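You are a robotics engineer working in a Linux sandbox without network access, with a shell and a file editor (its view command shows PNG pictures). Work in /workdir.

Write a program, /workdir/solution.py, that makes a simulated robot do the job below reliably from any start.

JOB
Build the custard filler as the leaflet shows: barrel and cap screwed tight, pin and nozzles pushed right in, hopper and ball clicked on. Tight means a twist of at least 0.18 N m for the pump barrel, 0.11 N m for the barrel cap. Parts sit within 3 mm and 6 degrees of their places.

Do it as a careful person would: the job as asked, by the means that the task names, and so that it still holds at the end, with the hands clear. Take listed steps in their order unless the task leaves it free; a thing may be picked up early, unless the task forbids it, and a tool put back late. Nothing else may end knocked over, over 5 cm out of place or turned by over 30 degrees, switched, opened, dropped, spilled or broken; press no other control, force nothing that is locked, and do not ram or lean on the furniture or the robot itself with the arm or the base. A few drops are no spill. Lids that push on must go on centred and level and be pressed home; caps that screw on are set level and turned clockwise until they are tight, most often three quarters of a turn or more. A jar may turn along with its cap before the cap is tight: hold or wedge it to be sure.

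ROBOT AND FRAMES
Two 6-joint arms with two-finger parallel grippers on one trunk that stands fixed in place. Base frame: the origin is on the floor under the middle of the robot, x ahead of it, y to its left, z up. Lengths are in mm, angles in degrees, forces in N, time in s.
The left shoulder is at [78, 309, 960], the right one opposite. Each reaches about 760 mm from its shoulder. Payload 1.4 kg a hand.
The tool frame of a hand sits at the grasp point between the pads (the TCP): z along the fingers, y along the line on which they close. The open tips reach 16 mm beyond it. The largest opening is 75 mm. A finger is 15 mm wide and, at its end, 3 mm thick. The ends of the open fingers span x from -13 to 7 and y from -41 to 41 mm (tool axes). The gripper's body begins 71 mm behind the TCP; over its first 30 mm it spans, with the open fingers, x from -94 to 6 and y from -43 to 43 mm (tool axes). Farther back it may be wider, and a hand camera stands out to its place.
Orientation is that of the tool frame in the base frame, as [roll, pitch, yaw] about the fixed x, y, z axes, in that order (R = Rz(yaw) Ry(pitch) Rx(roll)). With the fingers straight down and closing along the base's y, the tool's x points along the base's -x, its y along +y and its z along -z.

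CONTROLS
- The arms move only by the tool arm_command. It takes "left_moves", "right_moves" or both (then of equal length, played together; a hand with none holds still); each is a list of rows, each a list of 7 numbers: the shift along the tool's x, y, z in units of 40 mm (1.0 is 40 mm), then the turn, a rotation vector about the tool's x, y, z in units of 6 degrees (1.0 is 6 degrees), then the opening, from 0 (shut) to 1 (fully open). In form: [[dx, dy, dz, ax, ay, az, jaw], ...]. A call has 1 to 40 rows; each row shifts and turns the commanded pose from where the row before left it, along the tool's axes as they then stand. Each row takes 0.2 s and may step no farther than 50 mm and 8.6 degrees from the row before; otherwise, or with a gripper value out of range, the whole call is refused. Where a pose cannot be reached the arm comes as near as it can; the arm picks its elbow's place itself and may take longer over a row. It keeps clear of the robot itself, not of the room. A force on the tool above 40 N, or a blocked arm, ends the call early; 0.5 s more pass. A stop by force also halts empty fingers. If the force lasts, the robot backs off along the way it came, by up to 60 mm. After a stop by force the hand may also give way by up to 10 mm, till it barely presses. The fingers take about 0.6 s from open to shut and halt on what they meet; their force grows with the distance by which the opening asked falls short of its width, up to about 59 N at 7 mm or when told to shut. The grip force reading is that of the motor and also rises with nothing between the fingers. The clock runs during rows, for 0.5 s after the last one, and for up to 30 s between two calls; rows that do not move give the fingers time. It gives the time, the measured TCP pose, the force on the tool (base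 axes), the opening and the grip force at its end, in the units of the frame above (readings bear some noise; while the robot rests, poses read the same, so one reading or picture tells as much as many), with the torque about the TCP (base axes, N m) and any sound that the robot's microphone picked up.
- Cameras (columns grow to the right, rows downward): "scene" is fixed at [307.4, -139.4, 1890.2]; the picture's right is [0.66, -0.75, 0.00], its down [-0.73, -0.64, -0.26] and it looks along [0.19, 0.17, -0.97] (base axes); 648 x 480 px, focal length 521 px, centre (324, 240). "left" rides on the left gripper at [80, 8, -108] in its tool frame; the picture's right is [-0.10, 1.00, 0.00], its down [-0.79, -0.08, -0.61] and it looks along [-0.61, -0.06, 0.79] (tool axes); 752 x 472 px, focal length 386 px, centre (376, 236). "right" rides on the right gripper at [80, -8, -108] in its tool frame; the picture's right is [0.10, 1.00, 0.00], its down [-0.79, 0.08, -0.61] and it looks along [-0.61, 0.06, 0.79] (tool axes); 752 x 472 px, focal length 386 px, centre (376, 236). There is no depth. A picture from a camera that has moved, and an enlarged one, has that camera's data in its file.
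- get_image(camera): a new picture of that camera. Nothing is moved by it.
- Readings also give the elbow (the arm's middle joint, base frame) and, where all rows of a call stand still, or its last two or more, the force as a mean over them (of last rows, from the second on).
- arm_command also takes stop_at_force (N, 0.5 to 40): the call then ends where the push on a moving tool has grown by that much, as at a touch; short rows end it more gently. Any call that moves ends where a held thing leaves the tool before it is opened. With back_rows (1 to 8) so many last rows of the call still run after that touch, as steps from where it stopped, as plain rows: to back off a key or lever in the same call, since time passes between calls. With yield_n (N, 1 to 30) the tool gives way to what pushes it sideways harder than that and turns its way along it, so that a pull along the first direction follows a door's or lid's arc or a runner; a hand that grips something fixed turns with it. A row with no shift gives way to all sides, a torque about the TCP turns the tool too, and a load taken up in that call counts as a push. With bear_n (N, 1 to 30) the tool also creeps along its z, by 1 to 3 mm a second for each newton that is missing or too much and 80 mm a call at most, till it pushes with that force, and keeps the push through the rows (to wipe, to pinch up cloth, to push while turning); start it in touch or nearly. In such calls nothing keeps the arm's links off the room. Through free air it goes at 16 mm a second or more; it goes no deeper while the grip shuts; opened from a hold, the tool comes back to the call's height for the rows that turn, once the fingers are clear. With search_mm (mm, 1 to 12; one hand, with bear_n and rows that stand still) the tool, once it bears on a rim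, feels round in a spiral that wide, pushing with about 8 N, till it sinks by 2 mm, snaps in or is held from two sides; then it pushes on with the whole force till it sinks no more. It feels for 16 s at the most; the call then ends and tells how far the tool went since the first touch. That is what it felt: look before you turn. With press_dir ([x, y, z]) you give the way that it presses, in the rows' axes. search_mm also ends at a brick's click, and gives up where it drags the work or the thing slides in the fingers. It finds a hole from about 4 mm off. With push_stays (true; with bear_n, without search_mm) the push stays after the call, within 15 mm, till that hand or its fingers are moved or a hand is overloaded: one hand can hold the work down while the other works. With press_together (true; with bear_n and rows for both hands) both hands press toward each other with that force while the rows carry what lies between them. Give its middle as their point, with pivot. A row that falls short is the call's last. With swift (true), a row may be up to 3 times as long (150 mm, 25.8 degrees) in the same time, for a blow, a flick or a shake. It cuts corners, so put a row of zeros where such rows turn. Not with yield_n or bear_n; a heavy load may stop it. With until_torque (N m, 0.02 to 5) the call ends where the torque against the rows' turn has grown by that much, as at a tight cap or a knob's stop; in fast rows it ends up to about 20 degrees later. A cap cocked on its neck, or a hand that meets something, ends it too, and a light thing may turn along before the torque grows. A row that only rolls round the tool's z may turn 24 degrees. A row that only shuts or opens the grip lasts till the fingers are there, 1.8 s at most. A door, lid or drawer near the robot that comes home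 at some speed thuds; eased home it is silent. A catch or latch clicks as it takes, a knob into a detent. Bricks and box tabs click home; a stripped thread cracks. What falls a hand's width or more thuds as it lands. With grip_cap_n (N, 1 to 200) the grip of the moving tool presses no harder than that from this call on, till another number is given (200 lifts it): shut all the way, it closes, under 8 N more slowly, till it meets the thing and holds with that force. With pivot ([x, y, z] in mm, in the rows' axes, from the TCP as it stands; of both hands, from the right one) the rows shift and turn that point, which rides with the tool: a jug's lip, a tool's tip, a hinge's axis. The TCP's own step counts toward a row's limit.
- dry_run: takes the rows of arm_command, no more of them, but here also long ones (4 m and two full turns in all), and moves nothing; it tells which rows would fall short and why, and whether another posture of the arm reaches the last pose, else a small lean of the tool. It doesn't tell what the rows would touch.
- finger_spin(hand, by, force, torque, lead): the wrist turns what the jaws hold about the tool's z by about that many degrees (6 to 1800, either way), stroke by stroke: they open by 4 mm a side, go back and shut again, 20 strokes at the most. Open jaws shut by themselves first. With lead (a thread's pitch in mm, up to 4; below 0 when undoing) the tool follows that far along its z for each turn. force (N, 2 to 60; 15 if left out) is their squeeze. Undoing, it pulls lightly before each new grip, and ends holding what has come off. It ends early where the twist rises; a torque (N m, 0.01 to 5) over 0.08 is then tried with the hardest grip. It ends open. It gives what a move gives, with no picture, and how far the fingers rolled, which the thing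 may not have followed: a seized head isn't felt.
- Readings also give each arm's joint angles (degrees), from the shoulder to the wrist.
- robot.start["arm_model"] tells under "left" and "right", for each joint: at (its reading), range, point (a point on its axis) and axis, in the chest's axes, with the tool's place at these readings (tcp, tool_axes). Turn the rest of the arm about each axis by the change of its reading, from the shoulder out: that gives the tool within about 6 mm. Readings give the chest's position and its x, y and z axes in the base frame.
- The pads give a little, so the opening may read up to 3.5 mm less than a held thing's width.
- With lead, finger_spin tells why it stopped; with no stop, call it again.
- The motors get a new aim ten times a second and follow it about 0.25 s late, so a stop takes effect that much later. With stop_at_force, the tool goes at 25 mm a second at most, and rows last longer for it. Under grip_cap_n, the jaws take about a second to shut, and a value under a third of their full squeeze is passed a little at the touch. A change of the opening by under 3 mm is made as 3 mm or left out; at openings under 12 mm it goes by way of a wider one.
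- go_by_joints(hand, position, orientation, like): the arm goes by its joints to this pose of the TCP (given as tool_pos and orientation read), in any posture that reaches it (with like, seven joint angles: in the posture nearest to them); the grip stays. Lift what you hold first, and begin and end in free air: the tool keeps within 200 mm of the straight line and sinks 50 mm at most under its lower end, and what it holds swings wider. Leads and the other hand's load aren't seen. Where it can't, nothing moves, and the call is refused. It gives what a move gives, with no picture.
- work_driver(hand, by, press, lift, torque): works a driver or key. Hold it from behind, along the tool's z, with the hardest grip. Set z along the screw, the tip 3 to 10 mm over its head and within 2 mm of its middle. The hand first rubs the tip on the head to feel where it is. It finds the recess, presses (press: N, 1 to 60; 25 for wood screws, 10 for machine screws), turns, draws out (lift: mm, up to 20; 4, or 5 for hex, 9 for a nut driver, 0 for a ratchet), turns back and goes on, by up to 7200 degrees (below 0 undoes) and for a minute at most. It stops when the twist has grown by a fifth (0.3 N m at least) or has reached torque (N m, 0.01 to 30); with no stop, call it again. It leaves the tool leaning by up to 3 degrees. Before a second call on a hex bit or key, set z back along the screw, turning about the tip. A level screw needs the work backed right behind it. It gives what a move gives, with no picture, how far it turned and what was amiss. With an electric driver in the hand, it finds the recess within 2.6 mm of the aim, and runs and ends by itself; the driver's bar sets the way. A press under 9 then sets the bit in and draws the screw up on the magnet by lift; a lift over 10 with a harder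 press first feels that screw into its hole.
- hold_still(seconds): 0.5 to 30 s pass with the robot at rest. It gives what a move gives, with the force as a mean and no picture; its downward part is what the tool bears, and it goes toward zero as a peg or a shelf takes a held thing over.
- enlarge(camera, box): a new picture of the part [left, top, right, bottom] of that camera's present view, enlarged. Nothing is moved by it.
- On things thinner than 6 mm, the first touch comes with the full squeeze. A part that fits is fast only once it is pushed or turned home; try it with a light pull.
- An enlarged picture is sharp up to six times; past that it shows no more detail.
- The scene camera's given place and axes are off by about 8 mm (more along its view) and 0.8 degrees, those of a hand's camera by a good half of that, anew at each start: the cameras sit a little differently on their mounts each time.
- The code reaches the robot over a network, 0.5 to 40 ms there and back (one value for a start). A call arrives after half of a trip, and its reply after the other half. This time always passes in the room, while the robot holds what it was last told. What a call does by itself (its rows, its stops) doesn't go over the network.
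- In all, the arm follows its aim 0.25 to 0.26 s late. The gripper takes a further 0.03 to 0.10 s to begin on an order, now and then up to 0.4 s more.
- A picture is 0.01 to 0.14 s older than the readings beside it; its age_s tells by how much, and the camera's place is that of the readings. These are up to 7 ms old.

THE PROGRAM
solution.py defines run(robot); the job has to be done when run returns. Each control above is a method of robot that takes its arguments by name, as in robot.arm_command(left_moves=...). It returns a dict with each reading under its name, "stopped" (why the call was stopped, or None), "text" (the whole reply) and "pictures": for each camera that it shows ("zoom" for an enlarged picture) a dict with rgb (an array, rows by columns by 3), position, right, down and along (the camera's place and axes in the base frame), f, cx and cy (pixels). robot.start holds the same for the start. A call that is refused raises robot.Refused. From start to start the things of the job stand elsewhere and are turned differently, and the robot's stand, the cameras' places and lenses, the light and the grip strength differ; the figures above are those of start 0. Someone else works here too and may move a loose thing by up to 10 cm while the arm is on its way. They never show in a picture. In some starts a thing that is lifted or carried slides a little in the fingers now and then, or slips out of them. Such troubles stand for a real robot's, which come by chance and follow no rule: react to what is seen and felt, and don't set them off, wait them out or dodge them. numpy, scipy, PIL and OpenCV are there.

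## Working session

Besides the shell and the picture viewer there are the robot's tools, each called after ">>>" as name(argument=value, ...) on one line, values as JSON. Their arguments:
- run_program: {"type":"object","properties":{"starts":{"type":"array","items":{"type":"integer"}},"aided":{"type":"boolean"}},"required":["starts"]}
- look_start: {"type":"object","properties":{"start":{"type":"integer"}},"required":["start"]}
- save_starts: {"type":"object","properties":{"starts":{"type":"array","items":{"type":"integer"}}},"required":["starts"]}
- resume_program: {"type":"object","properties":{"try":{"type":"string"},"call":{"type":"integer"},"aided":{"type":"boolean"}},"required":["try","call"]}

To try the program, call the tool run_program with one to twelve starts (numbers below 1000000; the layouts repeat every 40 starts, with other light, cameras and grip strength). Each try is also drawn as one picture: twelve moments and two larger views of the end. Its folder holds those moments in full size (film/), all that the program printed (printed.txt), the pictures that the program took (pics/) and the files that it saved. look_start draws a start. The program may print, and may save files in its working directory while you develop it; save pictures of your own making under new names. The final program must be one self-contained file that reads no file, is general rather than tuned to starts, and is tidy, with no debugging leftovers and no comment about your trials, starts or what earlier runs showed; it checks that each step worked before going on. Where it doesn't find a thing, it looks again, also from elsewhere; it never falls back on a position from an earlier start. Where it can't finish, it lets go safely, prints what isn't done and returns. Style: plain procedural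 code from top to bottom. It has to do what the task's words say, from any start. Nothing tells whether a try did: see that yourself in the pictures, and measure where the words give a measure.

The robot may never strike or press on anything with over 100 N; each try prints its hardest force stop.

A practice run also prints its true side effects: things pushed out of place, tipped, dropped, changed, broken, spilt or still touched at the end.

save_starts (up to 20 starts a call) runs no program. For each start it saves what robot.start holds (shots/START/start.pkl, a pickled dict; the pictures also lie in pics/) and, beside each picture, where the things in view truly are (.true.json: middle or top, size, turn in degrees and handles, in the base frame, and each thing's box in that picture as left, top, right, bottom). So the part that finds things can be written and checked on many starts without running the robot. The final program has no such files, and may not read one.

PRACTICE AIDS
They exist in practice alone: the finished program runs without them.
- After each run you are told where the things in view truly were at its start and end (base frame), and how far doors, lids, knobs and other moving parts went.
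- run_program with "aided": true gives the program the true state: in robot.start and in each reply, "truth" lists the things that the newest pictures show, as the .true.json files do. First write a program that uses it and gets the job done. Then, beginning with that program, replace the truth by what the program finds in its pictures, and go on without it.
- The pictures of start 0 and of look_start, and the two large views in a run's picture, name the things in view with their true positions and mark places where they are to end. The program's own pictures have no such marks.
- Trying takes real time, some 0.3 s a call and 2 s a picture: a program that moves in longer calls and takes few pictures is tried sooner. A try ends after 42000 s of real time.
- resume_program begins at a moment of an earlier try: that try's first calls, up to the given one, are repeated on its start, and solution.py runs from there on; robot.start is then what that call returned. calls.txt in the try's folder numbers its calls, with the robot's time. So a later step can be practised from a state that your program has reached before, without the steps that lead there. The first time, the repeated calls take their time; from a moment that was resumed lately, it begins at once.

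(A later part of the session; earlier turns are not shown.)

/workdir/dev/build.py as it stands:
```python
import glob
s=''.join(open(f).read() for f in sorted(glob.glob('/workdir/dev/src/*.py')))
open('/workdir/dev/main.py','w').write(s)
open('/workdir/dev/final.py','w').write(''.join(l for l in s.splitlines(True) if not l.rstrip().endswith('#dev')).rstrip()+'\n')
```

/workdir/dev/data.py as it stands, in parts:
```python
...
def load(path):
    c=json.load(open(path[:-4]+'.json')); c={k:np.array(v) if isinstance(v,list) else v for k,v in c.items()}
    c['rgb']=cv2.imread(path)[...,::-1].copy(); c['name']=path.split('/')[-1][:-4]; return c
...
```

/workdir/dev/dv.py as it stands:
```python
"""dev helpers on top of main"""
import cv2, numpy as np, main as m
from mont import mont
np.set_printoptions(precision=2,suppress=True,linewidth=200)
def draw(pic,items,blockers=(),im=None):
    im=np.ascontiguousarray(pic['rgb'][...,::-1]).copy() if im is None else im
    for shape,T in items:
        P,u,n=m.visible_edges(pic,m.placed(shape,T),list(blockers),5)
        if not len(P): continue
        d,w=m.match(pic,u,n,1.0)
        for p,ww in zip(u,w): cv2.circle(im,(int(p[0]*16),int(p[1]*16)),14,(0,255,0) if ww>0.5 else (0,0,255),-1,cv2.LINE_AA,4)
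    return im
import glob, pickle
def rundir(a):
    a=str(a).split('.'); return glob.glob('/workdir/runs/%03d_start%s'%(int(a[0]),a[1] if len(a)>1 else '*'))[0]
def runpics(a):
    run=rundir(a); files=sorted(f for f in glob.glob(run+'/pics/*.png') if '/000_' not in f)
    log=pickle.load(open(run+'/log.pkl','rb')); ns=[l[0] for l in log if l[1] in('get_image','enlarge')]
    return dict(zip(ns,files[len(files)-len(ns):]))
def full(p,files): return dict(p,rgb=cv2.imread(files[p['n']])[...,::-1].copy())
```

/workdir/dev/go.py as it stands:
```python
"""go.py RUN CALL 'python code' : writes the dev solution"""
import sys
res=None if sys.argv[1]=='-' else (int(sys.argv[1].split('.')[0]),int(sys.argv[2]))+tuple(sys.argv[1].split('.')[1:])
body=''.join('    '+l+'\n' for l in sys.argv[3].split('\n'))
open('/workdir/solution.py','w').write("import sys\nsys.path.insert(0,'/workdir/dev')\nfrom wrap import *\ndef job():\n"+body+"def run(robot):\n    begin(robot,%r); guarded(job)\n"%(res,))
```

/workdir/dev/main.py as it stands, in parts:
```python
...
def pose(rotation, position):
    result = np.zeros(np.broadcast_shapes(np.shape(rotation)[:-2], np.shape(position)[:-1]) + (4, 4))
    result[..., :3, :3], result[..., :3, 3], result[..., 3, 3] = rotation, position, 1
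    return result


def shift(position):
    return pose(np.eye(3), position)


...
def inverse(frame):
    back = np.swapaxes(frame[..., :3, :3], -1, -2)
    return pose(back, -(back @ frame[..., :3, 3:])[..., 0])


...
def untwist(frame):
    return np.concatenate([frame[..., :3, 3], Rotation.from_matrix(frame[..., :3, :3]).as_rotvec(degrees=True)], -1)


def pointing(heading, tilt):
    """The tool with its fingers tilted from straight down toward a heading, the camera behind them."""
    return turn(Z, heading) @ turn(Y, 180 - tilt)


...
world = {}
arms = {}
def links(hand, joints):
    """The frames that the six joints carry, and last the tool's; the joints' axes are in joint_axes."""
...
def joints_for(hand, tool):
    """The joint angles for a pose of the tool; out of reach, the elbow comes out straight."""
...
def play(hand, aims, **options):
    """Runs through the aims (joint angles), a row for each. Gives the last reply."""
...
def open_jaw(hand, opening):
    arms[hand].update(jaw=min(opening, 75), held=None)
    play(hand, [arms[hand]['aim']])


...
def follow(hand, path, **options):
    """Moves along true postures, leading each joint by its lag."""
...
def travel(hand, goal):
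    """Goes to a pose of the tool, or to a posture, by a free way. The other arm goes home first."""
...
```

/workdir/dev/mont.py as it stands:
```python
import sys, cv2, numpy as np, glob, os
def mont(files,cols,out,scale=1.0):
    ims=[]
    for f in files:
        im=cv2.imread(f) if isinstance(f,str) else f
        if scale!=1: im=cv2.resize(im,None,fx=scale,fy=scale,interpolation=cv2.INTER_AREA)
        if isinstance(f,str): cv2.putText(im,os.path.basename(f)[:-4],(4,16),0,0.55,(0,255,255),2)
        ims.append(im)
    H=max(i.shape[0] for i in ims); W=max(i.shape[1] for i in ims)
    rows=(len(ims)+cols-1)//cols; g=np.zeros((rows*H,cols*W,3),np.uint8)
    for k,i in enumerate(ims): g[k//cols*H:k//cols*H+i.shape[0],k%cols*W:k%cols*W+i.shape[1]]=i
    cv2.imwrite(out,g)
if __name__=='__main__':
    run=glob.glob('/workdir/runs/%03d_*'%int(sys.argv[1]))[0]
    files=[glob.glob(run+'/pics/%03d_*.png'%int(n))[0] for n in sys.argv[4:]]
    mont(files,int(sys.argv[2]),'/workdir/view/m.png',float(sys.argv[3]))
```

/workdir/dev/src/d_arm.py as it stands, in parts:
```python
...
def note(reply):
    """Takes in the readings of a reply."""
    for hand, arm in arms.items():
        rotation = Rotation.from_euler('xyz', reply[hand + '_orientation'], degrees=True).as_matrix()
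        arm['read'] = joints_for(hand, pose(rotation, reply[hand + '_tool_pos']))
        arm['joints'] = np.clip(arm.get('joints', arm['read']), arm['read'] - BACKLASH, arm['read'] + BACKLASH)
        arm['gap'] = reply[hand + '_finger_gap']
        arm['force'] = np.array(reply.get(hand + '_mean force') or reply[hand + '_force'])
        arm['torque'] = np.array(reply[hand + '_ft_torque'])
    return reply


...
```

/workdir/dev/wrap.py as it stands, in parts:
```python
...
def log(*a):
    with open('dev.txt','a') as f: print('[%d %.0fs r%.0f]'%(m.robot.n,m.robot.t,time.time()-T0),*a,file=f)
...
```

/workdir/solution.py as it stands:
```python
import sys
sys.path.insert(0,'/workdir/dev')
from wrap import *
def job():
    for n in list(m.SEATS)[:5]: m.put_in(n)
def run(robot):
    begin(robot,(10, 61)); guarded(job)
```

View /workdir/runs/011_start0/film.png

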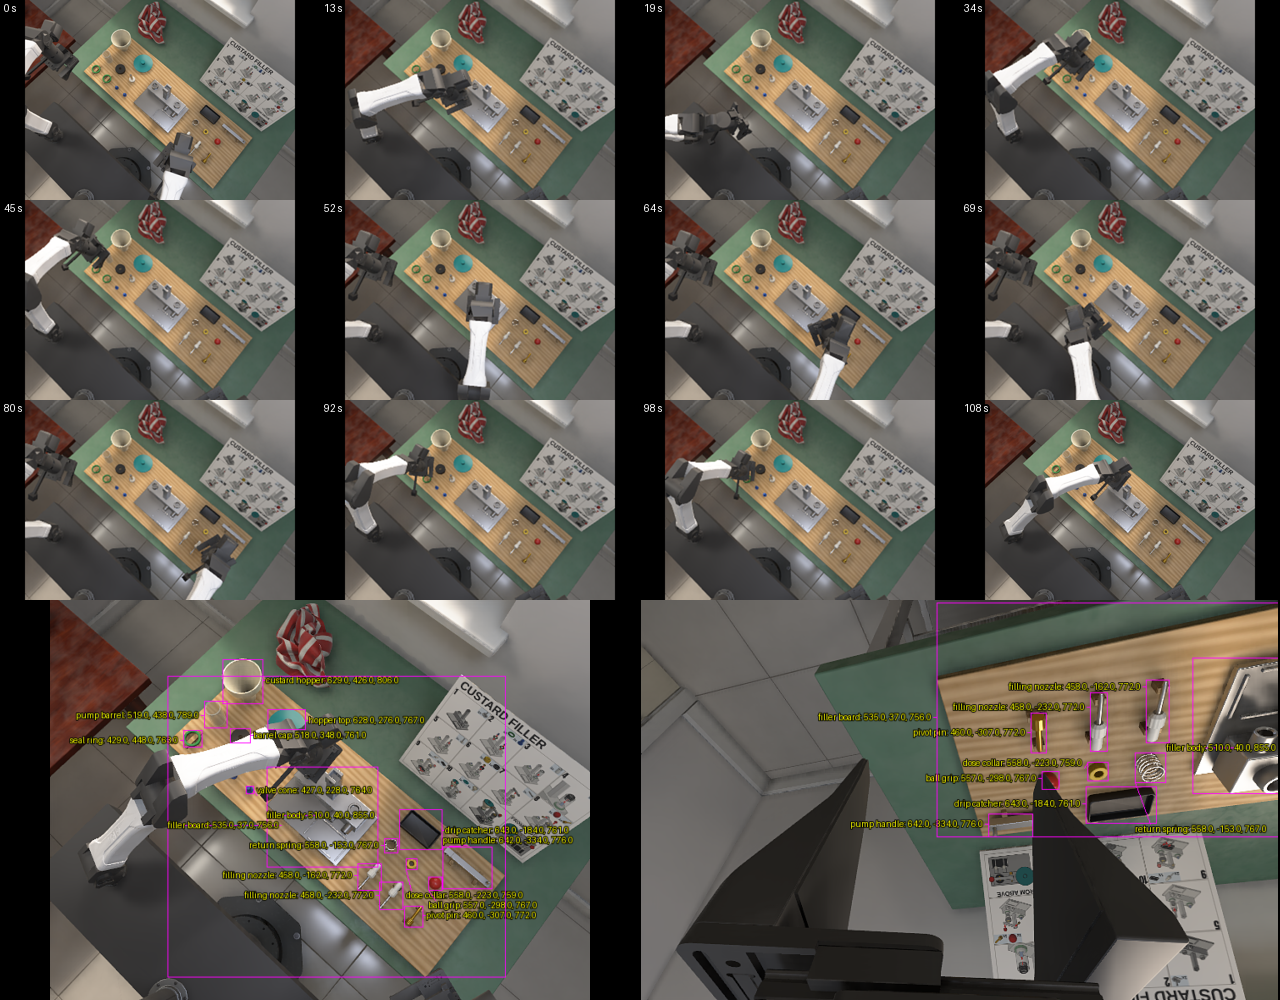

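```bash
cd /workdir/dev; python3 - <<'E'
from dv import *
F=pickle.load(open(rundir('11')+'/fits.pkl','rb')); files=runpics('11')
at70=[f for f in F if f[0][0]['n']==70][-1][7]
f74=[f for f in F if f[0][0]['n']==74]
p=full(f74[0][0][0],files); S=m.KIT['ring']['shape']
ims=[draw(p,[(S,T)])[::-1,::-1].copy() for T in (at70,f74[0][3],f74[1][7])]
at,q=m.fit([p],S,at70,at70,[2,2,2,1,1,0]); print(q,m.untwist(m.inverse(at70)@at)); ims.append(draw(p,[(S,at)])[::-1,::-1].copy())
mont(ims,2,'/workdir/view/m.png',1)
E
```

```text
0.24764342465800354 [ 1.02 10.07  4.73 -1.33  0.98 -0.  ]
```

View /workdir/view/m.png

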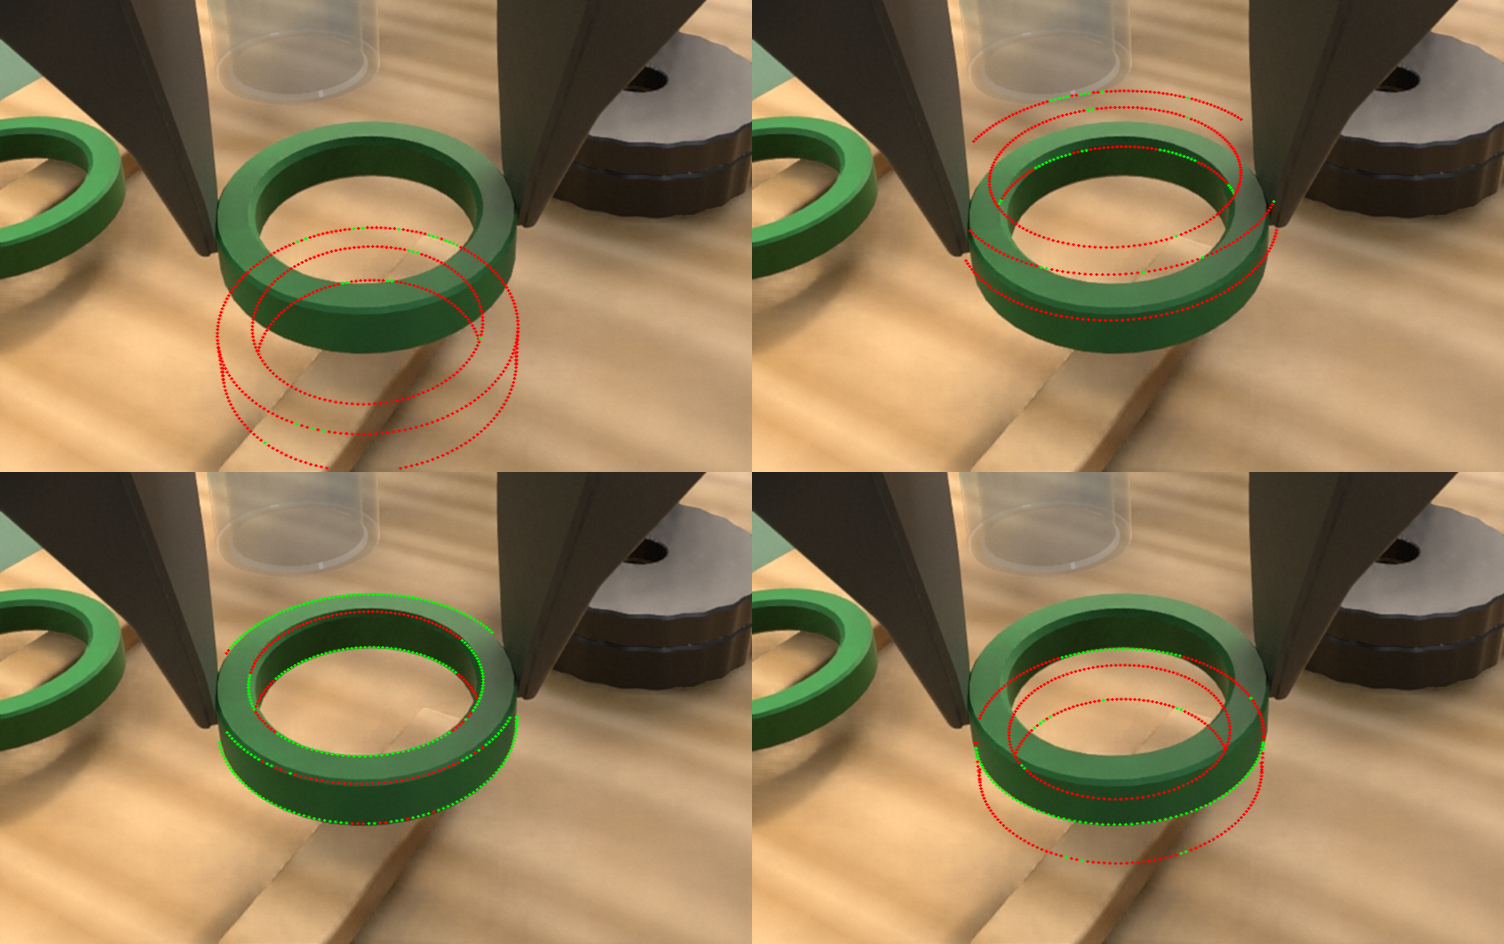

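```bash
cd /workdir/dev; cat > ex1.py <<'E'
from wrap import *
import wrap
def go():
    hand='left'; arm=m.arms[hand]; m.log=lambda *a:None
    rng=np.random.default_rng(1); out=[]
    for P,hd,tilt in (([-80,0,130],70,24),([70,0,230],90,42)):
        base=m.world['body']@m.shift(P)@m.pointing(hd,tilt)
        m.travel(hand,m.shift(20*m.Z)@base)
        for mode in ('a','b','c'):
          for k in range(4):
            goal=m.shift(rng.normal(size=3)*2)@base
            j=m.joints_for(hand,goal); ru=j-m.joints_for(hand,m.shift(10*m.Z)@goal); sg=np.where(ru<-0.02,-1,1); ru=sg*np.maximum(abs(ru),0.8)
            m.follow(hand,np.linspace(arm['joints']+arm['offsets'],j-ru,3)[1:])
            lag=m.FRICTION_LAG+m.BACKLASH
            a0=j-ru-arm['offsets']+sg*lag; a1=j-arm['offsets']+sg*lag
            sh={'a':[.5,1],'b':[.3,.55,.75,.88,.96,1],'c':np.r_[np.linspace(.1,.9,8),.94,.97,.99,1]}[mode]
            m.play(hand,a0+np.outer(sh,a1-a0))
            e1=j-arm['joints']-arm['offsets']; r1=arm['read'].copy()
            m.play(hand,[arm['aim']]*3); cr=arm['read']-r1
            steps=[]
            for i in range(3):
                r=arm['read'].copy(); m.play(hand,[arm['aim']+sg*0.1]); steps.append(((arm['read']-r)*sg).round(2))
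            log(mode,sg,'short',(e1*sg).round(2),'creep',(cr*sg).round(2),'nudges',*steps)
E
python3 go.py 10 61 "import ex1; ex1.go()"
```

```text
(no output)
```

>>> resume_program(try="010_start0", call=61)

```text
start 0: the program ran to its end; ended at 247 s after 147 calls; force stops 0; side effects: none; picture: runs/012_start0/film.png
truly, at the start (base frame, mm): filler body middle [510.0, 40.0, 855.0], turned -91.0 degrees; valve cone middle [428.0, 288.0, 764.0], turned -91.0 degrees; seal ring middle [429.0, 448.0, 763.0], turned -91.0 degrees; valve cone middle [427.0, 228.0, 764.0], turned -91.0 degrees; seal ring middle [428.0, 363.0, 763.0], turned -91.0 degrees; return spring middle [558.0, -153.0, 767.0], turned -91.0 degrees; piston middle [517.0, 258.0, 788.0], turned -91.0 degrees; dose collar middle [558.0, -223.0, 759.0], turned -91.0 degrees; pump handle middle [642.0, -334.0, 776.0], turned -91.0 degrees; pivot pin middle [460.0, -307.0, 772.0], turned -91.0 degrees; drip catcher middle [643.0, -184.0, 761.0], turned -91.0 degrees; filling nozzle middle [458.0, -162.0, 772.0], turned -91.0 degrees; filling nozzle middle [458.0, -232.0, 772.0], turned -91.0 degrees; hopper top middle [628.0, 276.0, 767.0], turned -91.0 degrees; pump barrel middle [519.0, 438.0, 789.0], turned -91.0 degrees; barrel cap middle [518.0, 348.0, 761.0], turned -91.0 degrees
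truly, at the end (base frame, mm): filler body middle [510.0, 40.0, 855.0], turned -91.0 degrees; valve cone middle [428.0, 288.0, 764.0], turned -91.0 degrees; seal ring middle [429.0, 448.0, 763.0], turned -91.0 degrees; valve cone middle [427.0, 228.0, 764.0], turned -91.0 degrees; seal ring middle [429.0, 363.0, 763.0], turned -91.0 degrees; return spring middle [558.0, -153.0, 767.0], turned -91.0 degrees; piston middle [518.0, 257.0, 788.0], turned -91.0 degrees; dose collar middle [558.0, -223.0, 759.0], turned -91.0 degrees; pump handle middle [642.0, -335.0, 776.0], turned -91.0 degrees; pivot pin middle [460.0, -307.0, 772.0], turned -91.0 degrees; drip catcher middle [643.0, -184.0, 761.0], turned -91.0 degrees; filling nozzle middle [458.0, -162.0, 772.0], turned -91.0 degrees; filling nozzle middle [458.0, -232.0, 772.0], turned -91.0 degrees; hopper top middle [628.0, 276.0, 767.0], turned -91.0 degrees; pump barrel middle [519.0, 437.0, 789.0], turned -91.0 degrees; barrel cap middle [518.0, 347.0, 761.0], turned -91.0 degrees
```

```bash
cd /workdir/dev; cut -d']' -f2- ../runs/012_start0/dev.txt | sed 's/  */ /g'
```

```text
 a [ 1 1 1 -1 1 1] short [0.62 0.49 0.63 0.41 0.21 0.08] creep [-0.01 -0.01 -0. -0.01 -0. -0.01] nudges [ 0.02 -0.05 0.11 0.06 0.01 0.02] [0.01 0.01 0. 0.01 0. 0.01] [ 0.02 -0.01 0.03 0.01 0.05 0.11]
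 a [ 1 1 1 -1 1 1] short [ 0.64 0.38 0.58 0.26 -0.21 -0.18] creep [ 0. -0. -0.02 -0.02 0. 0. ] nudges [-0.04 -0.09 0.25 0.26 -0.12 -0.03] [ 0.05 -0.11 0.24 0.23 0.16 0.14] [ 0.01 0.01 -0.02 -0.01 0. 0.01]
 a [ 1 1 1 -1 1 1] short [ 0.66 0.74 0.16 -0.41 -0.07 0.1 ] creep [ 0.03 -0.03 0.13 0.1 0.11 0.02] nudges [ 0.02 0.11 -0.2 -0.19 0.05 0.11] [-0.03 -0.08 0.17 0.19 -0.11 -0.02] [ 0.04 0.07 -0.12 -0.15 0.12 0.04]
 a [ 1 1 1 -1 1 1] short [ 0.68 0.58 0.48 0.07 0.06 -0.23] creep [-0.01 -0. -0.01 -0.02 -0.05 -0.1 ] nudges [0. 0. 0.02 0.02 0. 0. ] [ 0.02 -0.07 0.2 0.22 0.05 0.11] [-0. -0.1 0.2 0.2 -0. -0. ]
 b [ 1 1 1 -1 1 1] short [ 0.72 0.44 1.16 0.59 -0.18 0.11] creep [ 0. 0. 0. -0. 0. 0.] nudges [ 0.03 -0.24 0.58 0.64 0.11 0.03] [ 0.01 -0.09 0.2 0.21 -0.05 0.1 ] [0.03 0. 0.02 0.02 0.11 0.03]
 b [ 1 1 1 -1 1 1] short [ 0.64 0.94 0.09 -0.18 -0.08 0.09] creep [ 0. 0. 0. -0. 0. 0.] nudges [ 0.01 -0.12 0.23 0.22 0. 0.01] [ 0.03 -0. 0.09 0.09 0.01 0.02] [-0. -0.1 0.18 0.18 -0. -0. ]
 b [ 1 1 1 -1 1 1] short [ 0.71 0.56 0.71 -0.03 -0.29 -0.11] creep [-0.01 -0.01 0.02 0.01 -0. -0.01] nudges [ 0.05 -0.17 0.35 0.38 0.02 0.04] [ 0.02 -0.01 0.07 0.05 0.15 0.11] [-0.01 -0.1 0.22 0.22 -0.06 0.09]
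 b [ 1 1 1 -1 1 1] short [ 0.67 0.69 -0.34 -0.56 0.4 0.21] creep [ 0. 0. 0. -0. 0. 0.] nudges [ 0.05 0.07 -0.12 -0.16 0.11 0.22] [ 0. 0. 0. -0. 0. 0.] [-0.01 -0.1 0.24 0.24 -0.06 0.09]
 c [ 1 1 1 -1 1 1] short [ 1.15 0.7 0.37 -0.11 -0.54 0.02] creep [-0.01 -0.01 0.02 0.01 -0. -0.01] nudges [ 0.03 -0.03 0.12 0.08 0.1 0.21] [ 0.01 0.01 -0.02 -0.01 0. 0.01] [ 0.03 0.03 -0.05 -0.03 0.06 0.12]
 c [ 1 1 1 -1 1 1] short [0.76 0.65 0.32 0.26 0.05 0.38] creep [ 0. 0. 0. -0. 0. 0.] nudges [0.01 0.01 0. 0.01 0. 0.01] [ 0.03 0.03 -0.05 -0.02 0.05 0.12] [ 0.05 -0.05 0.09 0.03 0.21 0.23]
 c [ 1 1 1 -1 1 1] short [ 0.69 1.18 0.06 0.24 -0.11 0.32] creep [ 0. 0. 0. -0. 0. 0.] nudges [ 0. 0.06 -0.12 -0.16 -0.01 0.18] [ 0.01 -0.02 0.08 0.06 0.01 0.01] [ 0.01 0.01 -0.02 -0.01 0. 0.01]
 c [ 1 1 1 -1 1 1] short [0.53 0.49 0.71 0.49 0.41 0.08] creep [ 0. -0. -0.02 -0.02 0. 0. ] nudges [0.01 0.01 0.06 0.08 0. 0.01] [ 0.01 -0.12 0.2 0.18 0. 0.01] [ 0.02 0.02 -0.04 -0.02 0.01 0.02]
 a [ 1 1 1 -1 1 1] short [-0.03 2. -4.27 -2.45 0.18 0.14] creep [ 0.01 0.29 -0.62 -0.33 0. 0.01] nudges [ 0.03 1.18 -2.36 -1.19 0.02 0.02] [ 0.06 -0.71 1.51 0.78 0.04 0.06] [0.22 0.17 2.39 0.95 0.13 0.19]
 a [ 1 1 1 -1 1 1] short [ 0.15 1.55 -3.95 -1.62 0.26 0.08] creep [ 0.02 0.1 -0.24 -0.14 0.01 0.01] nudges [ 0.03 0.2 -0. 0.13 -0.09 -0.02] [ 0.23 0.16 -0.03 0.21 0.07 0.21] [ 0.23 -0.24 0.67 0.35 0.52 0.14]
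 a [ 1 1 1 -1 1 1] short [ 0.1 1.7 -4.7 -1.8 0.2 0.09] creep [-0. 0.96 -2.05 -0.49 0.05 0.04] nudges [ 0.12 -1.33 2.9 1.72 -0.03 -0.05] [ 0.14 0.88 -1.77 -0.83 0.1 0.15] [ 0.07 0.68 -0.08 -0.44 0.04 0.12]
 a [ 1 1 1 -1 1 1] short [ 0.01 1.09 -2.35 -1.08 -0.02 -0.07] creep [-0.03 -0.68 1.87 0.89 -0.11 -0.04] nudges [0.13 0.2 2.01 1.33 0.18 0.09] [ 0.01 -0.88 3.63 1.88 -0.02 -0.01] [ 0.08 -0.24 0.63 0.4 -0.04 0.05]
 b [ 1 1 1 -1 1 1] short [ 0.11 1.06 -3.02 -1.83 0.46 -0.12] creep [ 0.02 0.92 -1.8 -1. -0.01 -0.01] nudges [ 0.07 1.28 -0.17 -0.48 0.11 0.11] [ 0.07 -3.35 8.33 4.24 -0.02 -0.03] [ 0.1 -0.3 0.46 0.49 0.06 0.09]
 b [ 1 1 1 -1 1 1] short [ 0.17 1.35 -4.92 -2.03 0.44 0.01] creep [ 0.01 -0.12 0.61 0.37 -0.01 -0.02] nudges [ 0.12 -0.12 0.5 0.22 0.05 0.08] [ 0.05 0.43 -0.95 -0.43 0.05 0.07] [ 0.16 -0.66 1.37 0.8 0.05 0.08]
 b [ 1 1 1 -1 1 1] short [ 0.12 1.76 -5.47 -2.56 0.05 0.19] creep [-0.01 0.86 -1.72 -0.96 -0.05 0.03] nudges [ 0.13 -0.85 3.64 1.98 0.1 0.05] [ 0.09 -1.3 3.39 1.85 -0.02 0.09] [ 0.1 0.24 -0.4 -0.21 0.06 0.09]
 b [ 1 1 1 -1 1 1] short [ 0.25 -0.51 0.42 0.18 0.45 0.29] creep [ 0.02 -1.2 2.51 1.31 0.01 0.01] nudges [ 0.08 -1.09 2.37 1.29 -0.01 -0.02] [ 0.05 0.23 -0.5 -0.28 0. 0.11] [ 0.14 0.63 0.54 -0.19 0.13 0.15]
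 c [ 1 1 1 -1 1 1] short [ 0.03 1.02 -3.88 -1.58 0.04 0.08] creep [ 0.02 1.03 -1.13 -0.74 0.03 0.06] nudges [ 0.13 -0.33 2.21 1.07 0.07 0.12] [-0.05 -0.73 1.74 1.08 -0.12 -0.07] [ 0.01 0.18 -0.38 -0.2 0. 0.01]
 c [ 1 1 1 -1 1 1] short [ 0.23 2.67 -7.55 -3.72 0.44 0.13] creep [ 0.02 0.05 -0.12 -0.08 0.01 0.01] nudges [ 0.11 0.04 -0.63 -0.26 0.07 0.1 ] [ 0.12 -0.35 2.08 1.29 0.09 0.05] [-0.01 0.45 -0.86 -0.5 -0.06 0.03]
 c [ 1 1 1 -1 1 1] short [ 0.19 3.65 -8.87 -4.58 0.26 0.32] creep [ 0.02 -0.06 0.13 0.07 0.01 0.01] nudges [0.14 0.02 0.49 0.31 0.12 0.19] [-0.01 -0.26 1.45 0.86 -0.06 -0.09] [0.17 0.22 0.83 0.41 0.22 0.24]
 c [ 1 1 1 -1 1 1] short [ 0.15 2.89 -6.77 -3.44 0.16 0.29] creep [ 0.01 0.11 -0.22 -0.11 0. 0.01] nudges [ 0.04 -0.73 2.36 1.13 0. 0.02] [ 0.11 0.61 -1.26 -0.64 0.17 0.15] [ 0.09 -0.15 0.44 0.15 0. 0.12]
```

```bash
cd /workdir/dev; python3 - <<'E'
from dv import *
from scipy.spatial.transform import Rotation as R
D=[];E=[]
for run in ('10','12'):
  L=pickle.load(open(rundir(run)+'/log.pkl','rb'))
  for n,name,k,r in L:
    if 'left_tool_pos' in r:
        q=np.delete(r['left_joint angles'],2); T=m.pose(R.from_euler('xyz',r['left_orientation'],degrees=True).as_matrix(),r['left_tool_pos'])
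        e=m.untwist(m.inverse(m.links('left',q)[-1])@T); E.append(e)
        if q[2]>70: D.append(m.joints_for('left',T)-q)
        if run=='12' and 134<n<146: print(n,q,r['left_tool_pos'],r['left_orientation'],r['chest position'] if 'chest position' in r else '')
print(np.mean(D,0),np.std(D,0),np.mean(E,0),np.std(E,0))
E
grep -c . ../runs/012_start0/printed.txt; grep -i "board\|moved\|went" ../runs/012_start0/printed.txt | head
```

```text
135 [20.3 49.6 55.6 49.4 91.1 -0.9] [564.5, 117.4, 889.0] [178.4, 25.4, 158.6] [-0.3, 0.2, 959.9]
136 [ 39.6  61.1  15.9  67.2 115.7  30. ] [541.4, -30.6, 989.6] [178.9, 43.0, 178.3] [-0.1, 0.1, 959.9]
137 [ 38.8  62.9  16.9  66.2 114.8  29.3] [546.5, -27.4, 967.0] [177.7, 41.1, 177.3] [-0.1, 0.1, 959.9]
138 [ 39.9  62.7  15.8  65.3 116.1  30.1] [546.3, -37.3, 978.6] [179.2, 43.6, 178.5] [-0.1, 0.1, 959.9]
139 [ 39.9  62.7  15.8  65.3 116.1  30.1] [546.3, -37.4, 978.7] [179.2, 43.6, 178.5] [-0.1, 0.1, 959.9]
140 [ 40.   62.8  15.6  65.4 116.1  30.1] [546.4, -37.8, 978.6] [179.2, 43.6, 178.5] [-0.1, 0.1, 959.9]
141 [ 40.   62.9  15.3  65.5 116.1  30.2] [546.0, -38.2, 978.3] [179.2, 43.6, 178.5] [-0.1, 0.1, 959.9]
142 [ 40.2  63.3  17.2  64.9 116.3  30.3] [544.0, -39.2, 964.4] [177.9, 42.4, 177.6] [-0.1, 0.1, 959.9]
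143 [ 38.6  61.3  20.7  64.9 114.7  29.1] [545.4, -24.1, 963.2] [177.0, 40.3, 176.8] [-0.1, 0.1, 959.9]
144 [ 39.6  62.1  17.9  64.6 115.9  30. ] [547.0, -33.9, 972.9] [178.5, 42.8, 178.2] [-0.1, 0.1, 959.9]
145 [ 39.6  62.1  17.9  64.6 115.9  30. ] [546.9, -34.0, 973.0] [178.5, 42.8, 178.2] [-0.1, 0.1, 959.9]
[0.   0.   0.01 0.   0.   0.01] [0.04 0.04 0.05 0.05 0.04 0.05] [ 0.01 -0.    0.    0.    0.   -0.  ] [0.26 0.24 0.23 0.05 0.05 0.05]
0
```

```bash
cd /workdir/dev; python3 - <<'E'
s=open('src/d_arm.py').read()
s=s.replace('''        arm['read'] = joints_for(hand, pose(rotation, reply[hand + '_tool_pos']))
''','''        angles = np.delete(reply[hand + '_joint angles'], 2)
        # The pose reading is finer than the angle readings, except where the elbow is almost straight.
        errors = untwist(inverse(links(hand, angles + np.eye(7, 6))[-1]) @ pose(rotation, reply[hand + '_tool_pos']))
        errors *= [0.4, 0.4, 0.4, 1, 1, 1]
        slopes = errors[6] - errors[:6]
        arm['read'] = angles + np.linalg.solve(slopes @ slopes.T + np.eye(6), slopes @ errors[6])
''')
open('src/d_arm.py','w').write(s)
E
python3 build.py
sed -i 's/(\[-80,0,130\],70,24),(\[70,0,230\],90,42)/([-110,-20,150],70,24),([70,0,240],90,54)/; s/rng=np.random/m.open_jaw(hand,20); rng=np.random/; s/for k in range(4)/for k in range(3)/' ex1.py
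```

```text
(no output)
```

>>> resume_program(try="010_start0", call=61)

```text
start 0: the program ran to its end; ended at 209 s after 112 calls; force stops 0; side effects: none; picture: runs/013_start0/film.png
truly, at the start (base frame, mm): filler body middle [510.0, 40.0, 855.0], turned -91.0 degrees; valve cone middle [428.0, 288.0, 764.0], turned -91.0 degrees; seal ring middle [429.0, 448.0, 763.0], turned -91.0 degrees; valve cone middle [427.0, 228.0, 764.0], turned -91.0 degrees; seal ring middle [428.0, 363.0, 763.0], turned -91.0 degrees; return spring middle [558.0, -153.0, 767.0], turned -91.0 degrees; piston middle [517.0, 258.0, 788.0], turned -91.0 degrees; dose collar middle [558.0, -223.0, 759.0], turned -91.0 degrees; pump handle middle [642.0, -334.0, 776.0], turned -91.0 degrees; pivot pin middle [460.0, -307.0, 772.0], turned -91.0 degrees; drip catcher middle [643.0, -184.0, 761.0], turned -91.0 degrees; filling nozzle middle [458.0, -162.0, 772.0], turned -91.0 degrees; filling nozzle middle [458.0, -232.0, 772.0], turned -91.0 degrees; hopper top middle [628.0, 276.0, 767.0], turned -91.0 degrees; pump barrel middle [519.0, 438.0, 789.0], turned -91.0 degrees; barrel cap middle [518.0, 348.0, 761.0], turned -91.0 degrees
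truly, at the end (base frame, mm): filler body middle [510.0, 40.0, 855.0], turned -91.0 degrees; valve cone middle [428.0, 288.0, 764.0], turned -91.0 degrees; seal ring middle [429.0, 448.0, 763.0], turned -91.0 degrees; valve cone middle [427.0, 228.0, 764.0], turned -91.0 degrees; seal ring middle [428.0, 363.0, 763.0], turned -91.0 degrees; return spring middle [558.0, -153.0, 767.0], turned -91.0 degrees; piston middle [517.0, 258.0, 788.0], turned -91.0 degrees; dose collar middle [558.0, -223.0, 759.0], turned -91.0 degrees; pump handle middle [642.0, -334.0, 776.0], turned -91.0 degrees; pivot pin middle [460.0, -307.0, 772.0], turned -91.0 degrees; drip catcher middle [643.0, -184.0, 761.0], turned -91.0 degrees; filling nozzle middle [458.0, -162.0, 772.0], turned -91.0 degrees; filling nozzle middle [458.0, -232.0, 772.0], turned -91.0 degrees; hopper top middle [628.0, 276.0, 767.0], turned -91.0 degrees; pump barrel middle [519.0, 438.0, 789.0], turned -91.0 degrees; barrel cap middle [518.0, 348.0, 761.0], turned -91.0 degrees
```

```bash
cd /workdir/dev; cut -d']' -f2- ../runs/013_start0/dev.txt | sed 's/  */ /g'
```

```text
 a [ 1 1 1 -1 1 1] short [ 0.08 0.13 -0.33 -0.28 -0.08 -0.06] creep [ 0. -0.02 0.05 0.03 0. -0. ] nudges [0.05 0.15 0.29 0.1 0. 0.02] [0.08 0.02 0.47 0.42 0.02 0.08] [ 0.24 0.05 -0.02 -0.02 0.49 0.4 ]
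 a [ 1 1 1 -1 1 1] short [ 0.01 0.49 -0.32 -0.33 -0.35 -0.15] creep [ 0.01 0.02 0. -0.02 0. 0.01] nudges [ 0.02 0.31 0.57 0.35 -0.02 -0. ] [ 0.04 0.62 -0.04 -0.08 -0.04 0.01] [ 0.12 -0.01 0.04 0.08 0.05 0.01]
 a [ 1 1 1 -1 1 1] short [ 0.23 0.33 -0.58 -0.33 0.04 -0.08] creep [ 0. 0.02 -0.02 -0.04 -0. 0. ] nudges [0.06 0.07 0.14 0.14 0.01 0.08] [ 0.21 0.12 0.12 0.15 0.31 -0. ] [0.15 0.58 0.02 0.08 0.07 0.39]
 b [ 1 1 1 -1 1 1] short [ 0.11 -0.16 -0.26 -0.29 0.16 -0.11] creep [ 0. 0. 0.01 -0. -0. 0. ] nudges [ 0.04 0.03 0.03 -0.02 0.27 0.02] [ 0.07 0.01 0.29 0.21 0. -0.02] [0.24 0.16 0.09 0.08 0.49 0.4 ]
 b [ 1 1 1 -1 1 1] short [ 0.09 0.43 -1.01 -0.52 -0.15 0.03] creep [ 0. 0.01 0.03 0.03 0. -0. ] nudges [0.14 0.43 0.15 0.17 0.05 0.45] [ 0.06 0.18 -0.02 -0.01 0.01 -0.02] [ 0.16 0.04 -0. -0.01 0.06 0.08]
 b [ 1 1 1 -1 1 1] short [ 0.08 0.2 -0.96 -0.59 -0.04 -0.04] creep [ 0. 0. 0.01 -0. -0. 0. ] nudges [ 0.02 0.06 -0.02 0.02 0.01 0.06] [ 0.28 0.43 -0. 0.13 0.52 0.41] [ 0.03 0.02 0.02 -0.03 0. 0.01]
 c [ 1 1 1 -1 1 1] short [ 0.04 0.08 -0.73 -0.41 -0.26 -0.22] creep [-0. 0.01 0. 0.01 -0. 0. ] nudges [ 0.1 -0.02 0.56 0.54 0.02 0.1 ] [ 0.02 0.05 -0.03 -0.06 0. 0.01] [ 0.28 0.37 -0.02 0.02 0.28 0.13]
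 c [ 1 1 1 -1 1 1] short [-0.01 -0.07 -0.52 -0.42 -0.13 -0.22] creep [ 0.01 0.03 -0.02 -0.04 -0. 0.01] nudges [ 0.18 -0.04 0.31 0.37 0.14 0.18] [ 0.2 0.32 0.24 0.17 0.26 -0. ] [-0. -0.02 0.01 0.01 0. -0. ]
 c [ 1 1 1 -1 1 1] short [-0.09 -0.23 0.21 -0.04 -0.32 -0.34] creep [ 0.01 -0.01 0.06 0.04 -0. 0.01] nudges [0.06 0.02 0.76 0.46 0.03 0.07] [ 0.14 -0.03 0.05 0.23 0.02 0.17] [ 0.08 0.45 0.05 -0.01 -0.04 -0.02]
 a [ 1 -1 1 -1 1 1] short [-0.07 0.8 0.62 0.31 -0.39 -0.24] creep [-0.01 0.02 0. -0.01 -0.06 -0.06] nudges [ 0.11 -0.02 -0. 0.01 0.05 0.08] [ 0.06 0.05 0.02 -0.02 0.01 0.07] [ 0.08 -0.06 -0.04 -0.05 0.08 0.04]
 a [ 1 -1 1 -1 1 1] short [ 0.05 0.61 0.14 0.35 -0.31 -0.02] creep [ 0.01 -0. 0.01 0. -0.03 -0.03] nudges [ 0.09 0.01 -0.01 -0.09 0.03 0.09] [ 0.11 -0.03 -0.02 0.02 0.08 0.11] [ 0.05 -0.02 -0.04 0.05 0.01 0.5 ]
 a [ 1 -1 1 -1 1 1] short [-0.07 0.97 1.33 0.85 -0.25 -0.12] creep [ 0.01 0.01 0. -0. -0.03 -0.03] nudges [ 0.04 -0.01 0.01 0.02 0.09 0.52] [0.06 0.1 0.28 0.1 0.01 0.01] [ 0.1 0.15 0.45 0.6 0.06 -0.03]
 b [ 1 -1 1 -1 1 1] short [ 0.02 0.85 1.54 1.15 -0.14 0. ] creep [ 0.01 0. 0. -0. -0.03 -0.03] nudges [0.07 0.01 0.23 0.27 0.06 0.46] [ 0.18 -0. 0. -0.01 0.08 0.16] [ 0.1 0.28 0.75 1.12 0.08 -0.01]
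 b [ 1 -1 1 -1 1 1] short [-0.05 0.99 1.13 0.98 -0.33 -0.15] creep [0.02 0.03 0.06 0.03 0.02 0. ] nudges [ 0.08 -0.04 -0.05 -0.04 0.02 0.08] [0.06 0.54 0.99 0.98 0.02 0.1 ] [ 0.09 0.02 0.01 -0.02 -0. 0.07]
 b [ 1 -1 1 -1 1 1] short [-0.03 0.58 0.46 0.37 -0.12 0.01] creep [-0.01 -0.03 -0.03 -0.02 -0.05 -0.03] nudges [ 0.03 -0.01 0.01 0.03 0.07 0.49] [ 0.09 -0.01 -0.06 -0.05 0.03 0.08] [0.24 0.03 0.03 0.06 0.54 0.13]
 c [ 1 -1 1 -1 1 1] short [-0.1 0.99 2.36 1.86 -0.33 -0.27] creep [ 0.01 0. 0. -0. 0. 0. ] nudges [0.02 0.65 2.28 1.74 0.04 0.04] [ 0. -0.08 -0.06 -0.05 -0.05 -0.02] [ 0.26 -0.02 -0. 0.02 0.41 0.23]
 c [ 1 -1 1 -1 1 1] short [-0.16 1. 1.69 1.26 -0.52 -0.19] creep [ 0.01 0. 0. -0. 0. 0. ] nudges [-0.02 0.26 0.98 0.83 -0.09 -0.03] [ 0.14 -0.02 -0.01 -0.11 0.08 0.15] [0.19 0.06 0.06 0.38 0.18 0.48]
 c [ 1 -1 1 -1 1 1] short [-0.16 0.85 0.61 0.29 -0.5 -0.26] creep [ 0.01 0. 0. -0. 0. 0. ] nudges [ 0.12 -0.01 -0.03 -0.04 0.11 0.04] [ 0.1 0.02 -0.01 -0.01 -0. 0.07] [ 0.12 -0.03 -0.08 -0.04 0.12 0.11]
```

```bash
cd /workdir/dev; cat > ex1.py <<'E'
from wrap import *
import wrap
def go():
    hand='left'; arm=m.arms[hand]; m.log=lambda *a:None
    rng=np.random.default_rng(1); m.open_jaw(hand,20)
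    base=m.world['body']@m.shift([-110,-30,170])@m.pointing(80,34)
    m.travel(hand,base); j0=arm['read'].copy(); log(j0)
    lag=m.FRICTION_LAG
    for mask,sg in (([0,0,0,1,1,0],[1,1,1,-1,1,1]),([1,1,1,1,1,1],[1,1,1,-1,1,1])):
      mask=np.array(mask)>0; sg=np.array(sg)
      for amp,sh in ((0.8,[1]),(1.5,[1]),(1.5,[.5,1]),(3,[.33,.67,1])):
        E=[]
        for k in range(6):
            j=j0+rng.normal(size=6)*0.3
            a0=j-sg*(amp+lag); a1=j+sg*lag; am=j-sg*amp+sg*lag
            rows=[a0,a0]+[am+s*(a1-am) for s in sh]
            m.play(hand,[np.where(mask,r,arm['aim']) for r in rows])
            E.append((j-arm['read'])*sg)
        E=np.array(E); log(mask*1,amp,sh,'mean',E.mean(0).round(2),'std',E.std(0).round(2))
    for k in range(6):
        r=arm['read'].copy(); d=[1.3,1.3,-4.5][k%3]; m.play(hand,[arm['aim']+np.eye(6)[1]*d*s for s in (.5,1)]); log('J2 only',d,(arm['read']-r).round(2))
E

```

```text
(no output)
```

>>> resume_program(try="010_start0", call=61)

```text
start 0: the program ran to its end; ended at 163 s after 57 calls; force stops 0; side effects: none; picture: runs/014_start0/film.png
truly, at the start (base frame, mm): filler body middle [510.0, 40.0, 855.0], turned -91.0 degrees; valve cone middle [428.0, 288.0, 764.0], turned -91.0 degrees; seal ring middle [429.0, 448.0, 763.0], turned -91.0 degrees; valve cone middle [427.0, 228.0, 764.0], turned -91.0 degrees; seal ring middle [428.0, 363.0, 763.0], turned -91.0 degrees; return spring middle [558.0, -153.0, 767.0], turned -91.0 degrees; piston middle [517.0, 258.0, 788.0], turned -91.0 degrees; dose collar middle [558.0, -223.0, 759.0], turned -91.0 degrees; pump handle middle [642.0, -334.0, 776.0], turned -91.0 degrees; pivot pin middle [460.0, -307.0, 772.0], turned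 -91.0 degrees; drip catcher middle [643.0, -184.0, 761.0], turned -91.0 degrees; filling nozzle middle [458.0, -162.0, 772.0], turned -91.0 degrees; filling nozzle middle [458.0, -232.0, 772.0], turned -91.0 degrees; hopper top middle [628.0, 276.0, 767.0], turned -91.0 degrees; pump barrel middle [519.0, 438.0, 789.0], turned -91.0 degrees; barrel cap middle [518.0, 348.0, 761.0], turned -91.0 degrees
truly, at the end (base frame, mm): filler body middle [510.0, 40.0, 855.0], turned -91.0 degrees; valve cone middle [428.0, 288.0, 764.0], turned -91.0 degrees; seal ring middle [429.0, 448.0, 763.0], turned -91.0 degrees; valve cone middle [427.0, 228.0, 764.0], turned -91.0 degrees; seal ring middle [428.0, 363.0, 763.0], turned -91.0 degrees; return spring middle [558.0, -153.0, 767.0], turned -91.0 degrees; piston middle [517.0, 258.0, 788.0], turned -91.0 degrees; dose collar middle [558.0, -223.0, 759.0], turned -91.0 degrees; pump handle middle [642.0, -334.0, 776.0], turned -91.0 degrees; pivot pin middle [460.0, -307.0, 772.0], turned -91.0 degrees; drip catcher middle [643.0, -184.0, 761.0], turned -91.0 degrees; filling nozzle middle [458.0, -162.0, 772.0], turned -91.0 degrees; filling nozzle middle [458.0, -232.0, 772.0], turned -91.0 degrees; hopper top middle [628.0, 276.0, 767.0], turned -91.0 degrees; pump barrel middle [519.0, 438.0, 789.0], turned -91.0 degrees; barrel cap middle [518.0, 348.0, 761.0], turned -91.0 degrees
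```

```bash
cd /workdir/dev; cut -d']' -f2- ../runs/014_start0/dev.txt | sed 's/  */ /g'
```

```text
 [19.88 28.02 86.9 30.59 96.54 6.9 ]
 [0 0 0 1 1 0] 0.8 [1] mean [-0.27 -0.7 0.93 -0.05 -0.09 0.02] std [0.42 0.31 0.09 0.1 0.08 0.12]
 [0 0 0 1 1 0] 1.5 [1] mean [-0.19 -0.75 1.02 0.17 -0.16 -0.43] std [0.14 0.26 0.15 0.35 0.07 0.04]
 [0 0 0 1 1 0] 1.5 [0.5, 1] mean [-0.29 -0.73 1.4 0.14 -0.04 -0.57] std [0.21 0.13 0.26 0.23 0.09 0.33]
 [0 0 0 1 1 0] 3 [0.33, 0.67, 1] mean [-0.21 -0.96 1.02 0.27 0.02 -0.36] std [0.27 0.24 0.2 0.21 0.12 0.22]
 [1 1 1 1 1 1] 0.8 [1] mean [ 0.01 0.15 0.04 -0.09 -0.18 -0.29] std [0.07 0.09 0.24 0.25 0.13 0.13]
 [1 1 1 1 1 1] 1.5 [1] mean [ 0.18 0.15 0.16 -0.12 -0.05 -0.03] std [0.1 0.2 0.18 0.13 0.11 0.09]
 [1 1 1 1 1 1] 1.5 [0.5, 1] mean [ 0.08 -0.07 -0.15 -0.32 0.07 -0. ] std [0.06 0.2 0.32 0.28 0.07 0.09]
 [1 1 1 1 1 1] 3 [0.33, 0.67, 1] mean [ 0.08 -0.16 -0.4 -0.2 0.2 0.04] std [0.09 0.17 0.28 0.18 0.12 0.08]
 J2 only 1.3 [ 0.17 1.44 -0.02 0.02 0.46 0.04]
 J2 only 1.3 [-0. 1.14 -0.01 -0.08 -0.05 -0. ]
 J2 only -4.5 [-0.07 -2.58 -0. 0.08 0.06 0. ]
 J2 only 1.3 [ 0.07 0.09 -0.01 -0.03 -0. -0.01]
 J2 only 1.3 [ 0.03 0.46 -0.02 0.02 -0. -0.01]
 J2 only -4.5 [ 0.03 -2.67 0.21 -0.12 0.03 0.39]
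```

```bash
cd /workdir/dev; python3 - <<'E'
from dv import *
L=pickle.load(open(rundir('14')+'/log.pkl','rb'))
for n,name,k,r in L[2:28]:
    if 'left_tool_pos' in r: print(n,r['time'],np.delete(r['left_joint angles'],2),r['left_force'],r['left_ft_torque'])
E
```

```text
64 93.3 [19.9 28.  86.9 30.6 96.5  6.9] [-1.3, 1.5, 0.3] [0.05, 0.07, -0.04]
65 94.4 [20.  28.6 86.  30.1 96.9  6.9] [-2.9, 0.6, -1.9] [0.02, 0.05, -0.01]
66 95.5 [20.  28.6 86.  30.8 96.7  7. ] [-2.8, 1.0, -0.2] [0.02, 0.03, -0.07]
67 96.8 [20.  28.6 86.  30.6 96.6  7. ] [0.9, 0.2, 1.0] [0.02, 0.09, -0.02]
68 97.9 [20.  28.6 85.9 30.4 97.   7. ] [-0.9, 0.0, -0.9] [0.02, 0.05, 0.0]
69 99.1 [20.1 28.7 85.9 30.5 96.8  7. ] [-2.7, 0.7, -0.9] [0.03, 0.01, 0.0]
70 100.2 [20.1 28.6 85.9 31.1 96.7  7.1] [0.9, -0.5, 0.5] [-0.02, 0.06, 0.03]
71 101.3 [20.1 28.7 85.9 30.7 96.4  7.2] [-2.8, 1.6, -0.7] [-0.02, 0.02, -0.04]
72 102.5 [20.1 28.6 85.9 30.7 96.7  7.2] [1.2, -1.7, 0.3] [0.04, 0.03, 0.02]
73 103.6 [20.1 28.7 85.9 30.2 96.8  7.2] [-2.6, 0.0, 0.0] [0.01, 0.04, -0.01]
74 104.7 [20.2 28.6 85.9 30.3 96.4  7.2] [0.0, 0.0, -0.4] [-0.01, 0.04, -0.05]
75 105.9 [20.1 28.7 85.7 30.9 96.8  7.2] [-0.8, 1.0, -0.5] [0.0, 0.05, 0.03]
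76 107.0 [20.2 28.8 85.6 31.3 97.1  7.3] [-4.7, 2.1, -0.1] [0.01, 0.02, -0.03]
77 108.5 [20.3 28.8 85.5 31.1 96.7  7.2] [1.9, 0.6, 0.3] [-0.02, 0.08, -0.02]
78 109.8 [20.2 28.8 85.5 30.8 96.1  7.2] [-1.2, 0.1, 0.8] [0.03, 0.06, -0.03]
79 111.1 [20.2 28.8 85.5 31.2 96.7  7.2] [-1.3, 1.3, 0.0] [0.0, -0.01, 0.02]
80 112.5 [20.2 28.9 85.5 30.4 96.8  7.2] [-1.1, 0.8, -0.5] [0.01, 0.06, -0.01]
81 113.8 [20.1 28.8 85.5 30.7 96.3  7.2] [0.3, -1.4, 1.2] [0.01, 0.06, 0.02]
82 115.2 [20.2 28.9 85.5 30.7 96.3  7.2] [-1.5, 1.7, 0.5] [-0.02, 0.07, -0.06]
83 116.7 [20.2 28.9 85.6 30.6 96.5  7.3] [-0.5, 0.8, 0.1] [-0.03, 0.03, -0.03]
84 118.2 [20.2 28.9 85.5 31.2 96.3  7.3] [-2.3, 0.7, 0.6] [0.01, 0.04, -0.04]
85 119.8 [20.3 28.9 85.5 30.9 97.5  7.3] [-0.9, 1.1, 0.2] [-0.05, 0.03, -0.02]
86 121.3 [20.1 28.9 85.6 30.9 96.2  7.3] [1.3, 0.7, 0.3] [0.03, 0.08, -0.04]
87 122.8 [20.1 28.9 85.6 30.8 96.3  7.2] [-2.9, 1.1, -1.5] [-0.01, 0.02, 0.01]
88 124.4 [20.1 28.9 85.6 31.1 96.5  7.2] [-3.3, 0.1, 0.2] [0.03, 0.02, -0.02]
89 125.5 [19.9 27.8 86.4 30.8 96.7  6.9] [2.1, -0.3, 2.1] [0.02, 0.08, -0.04]
```

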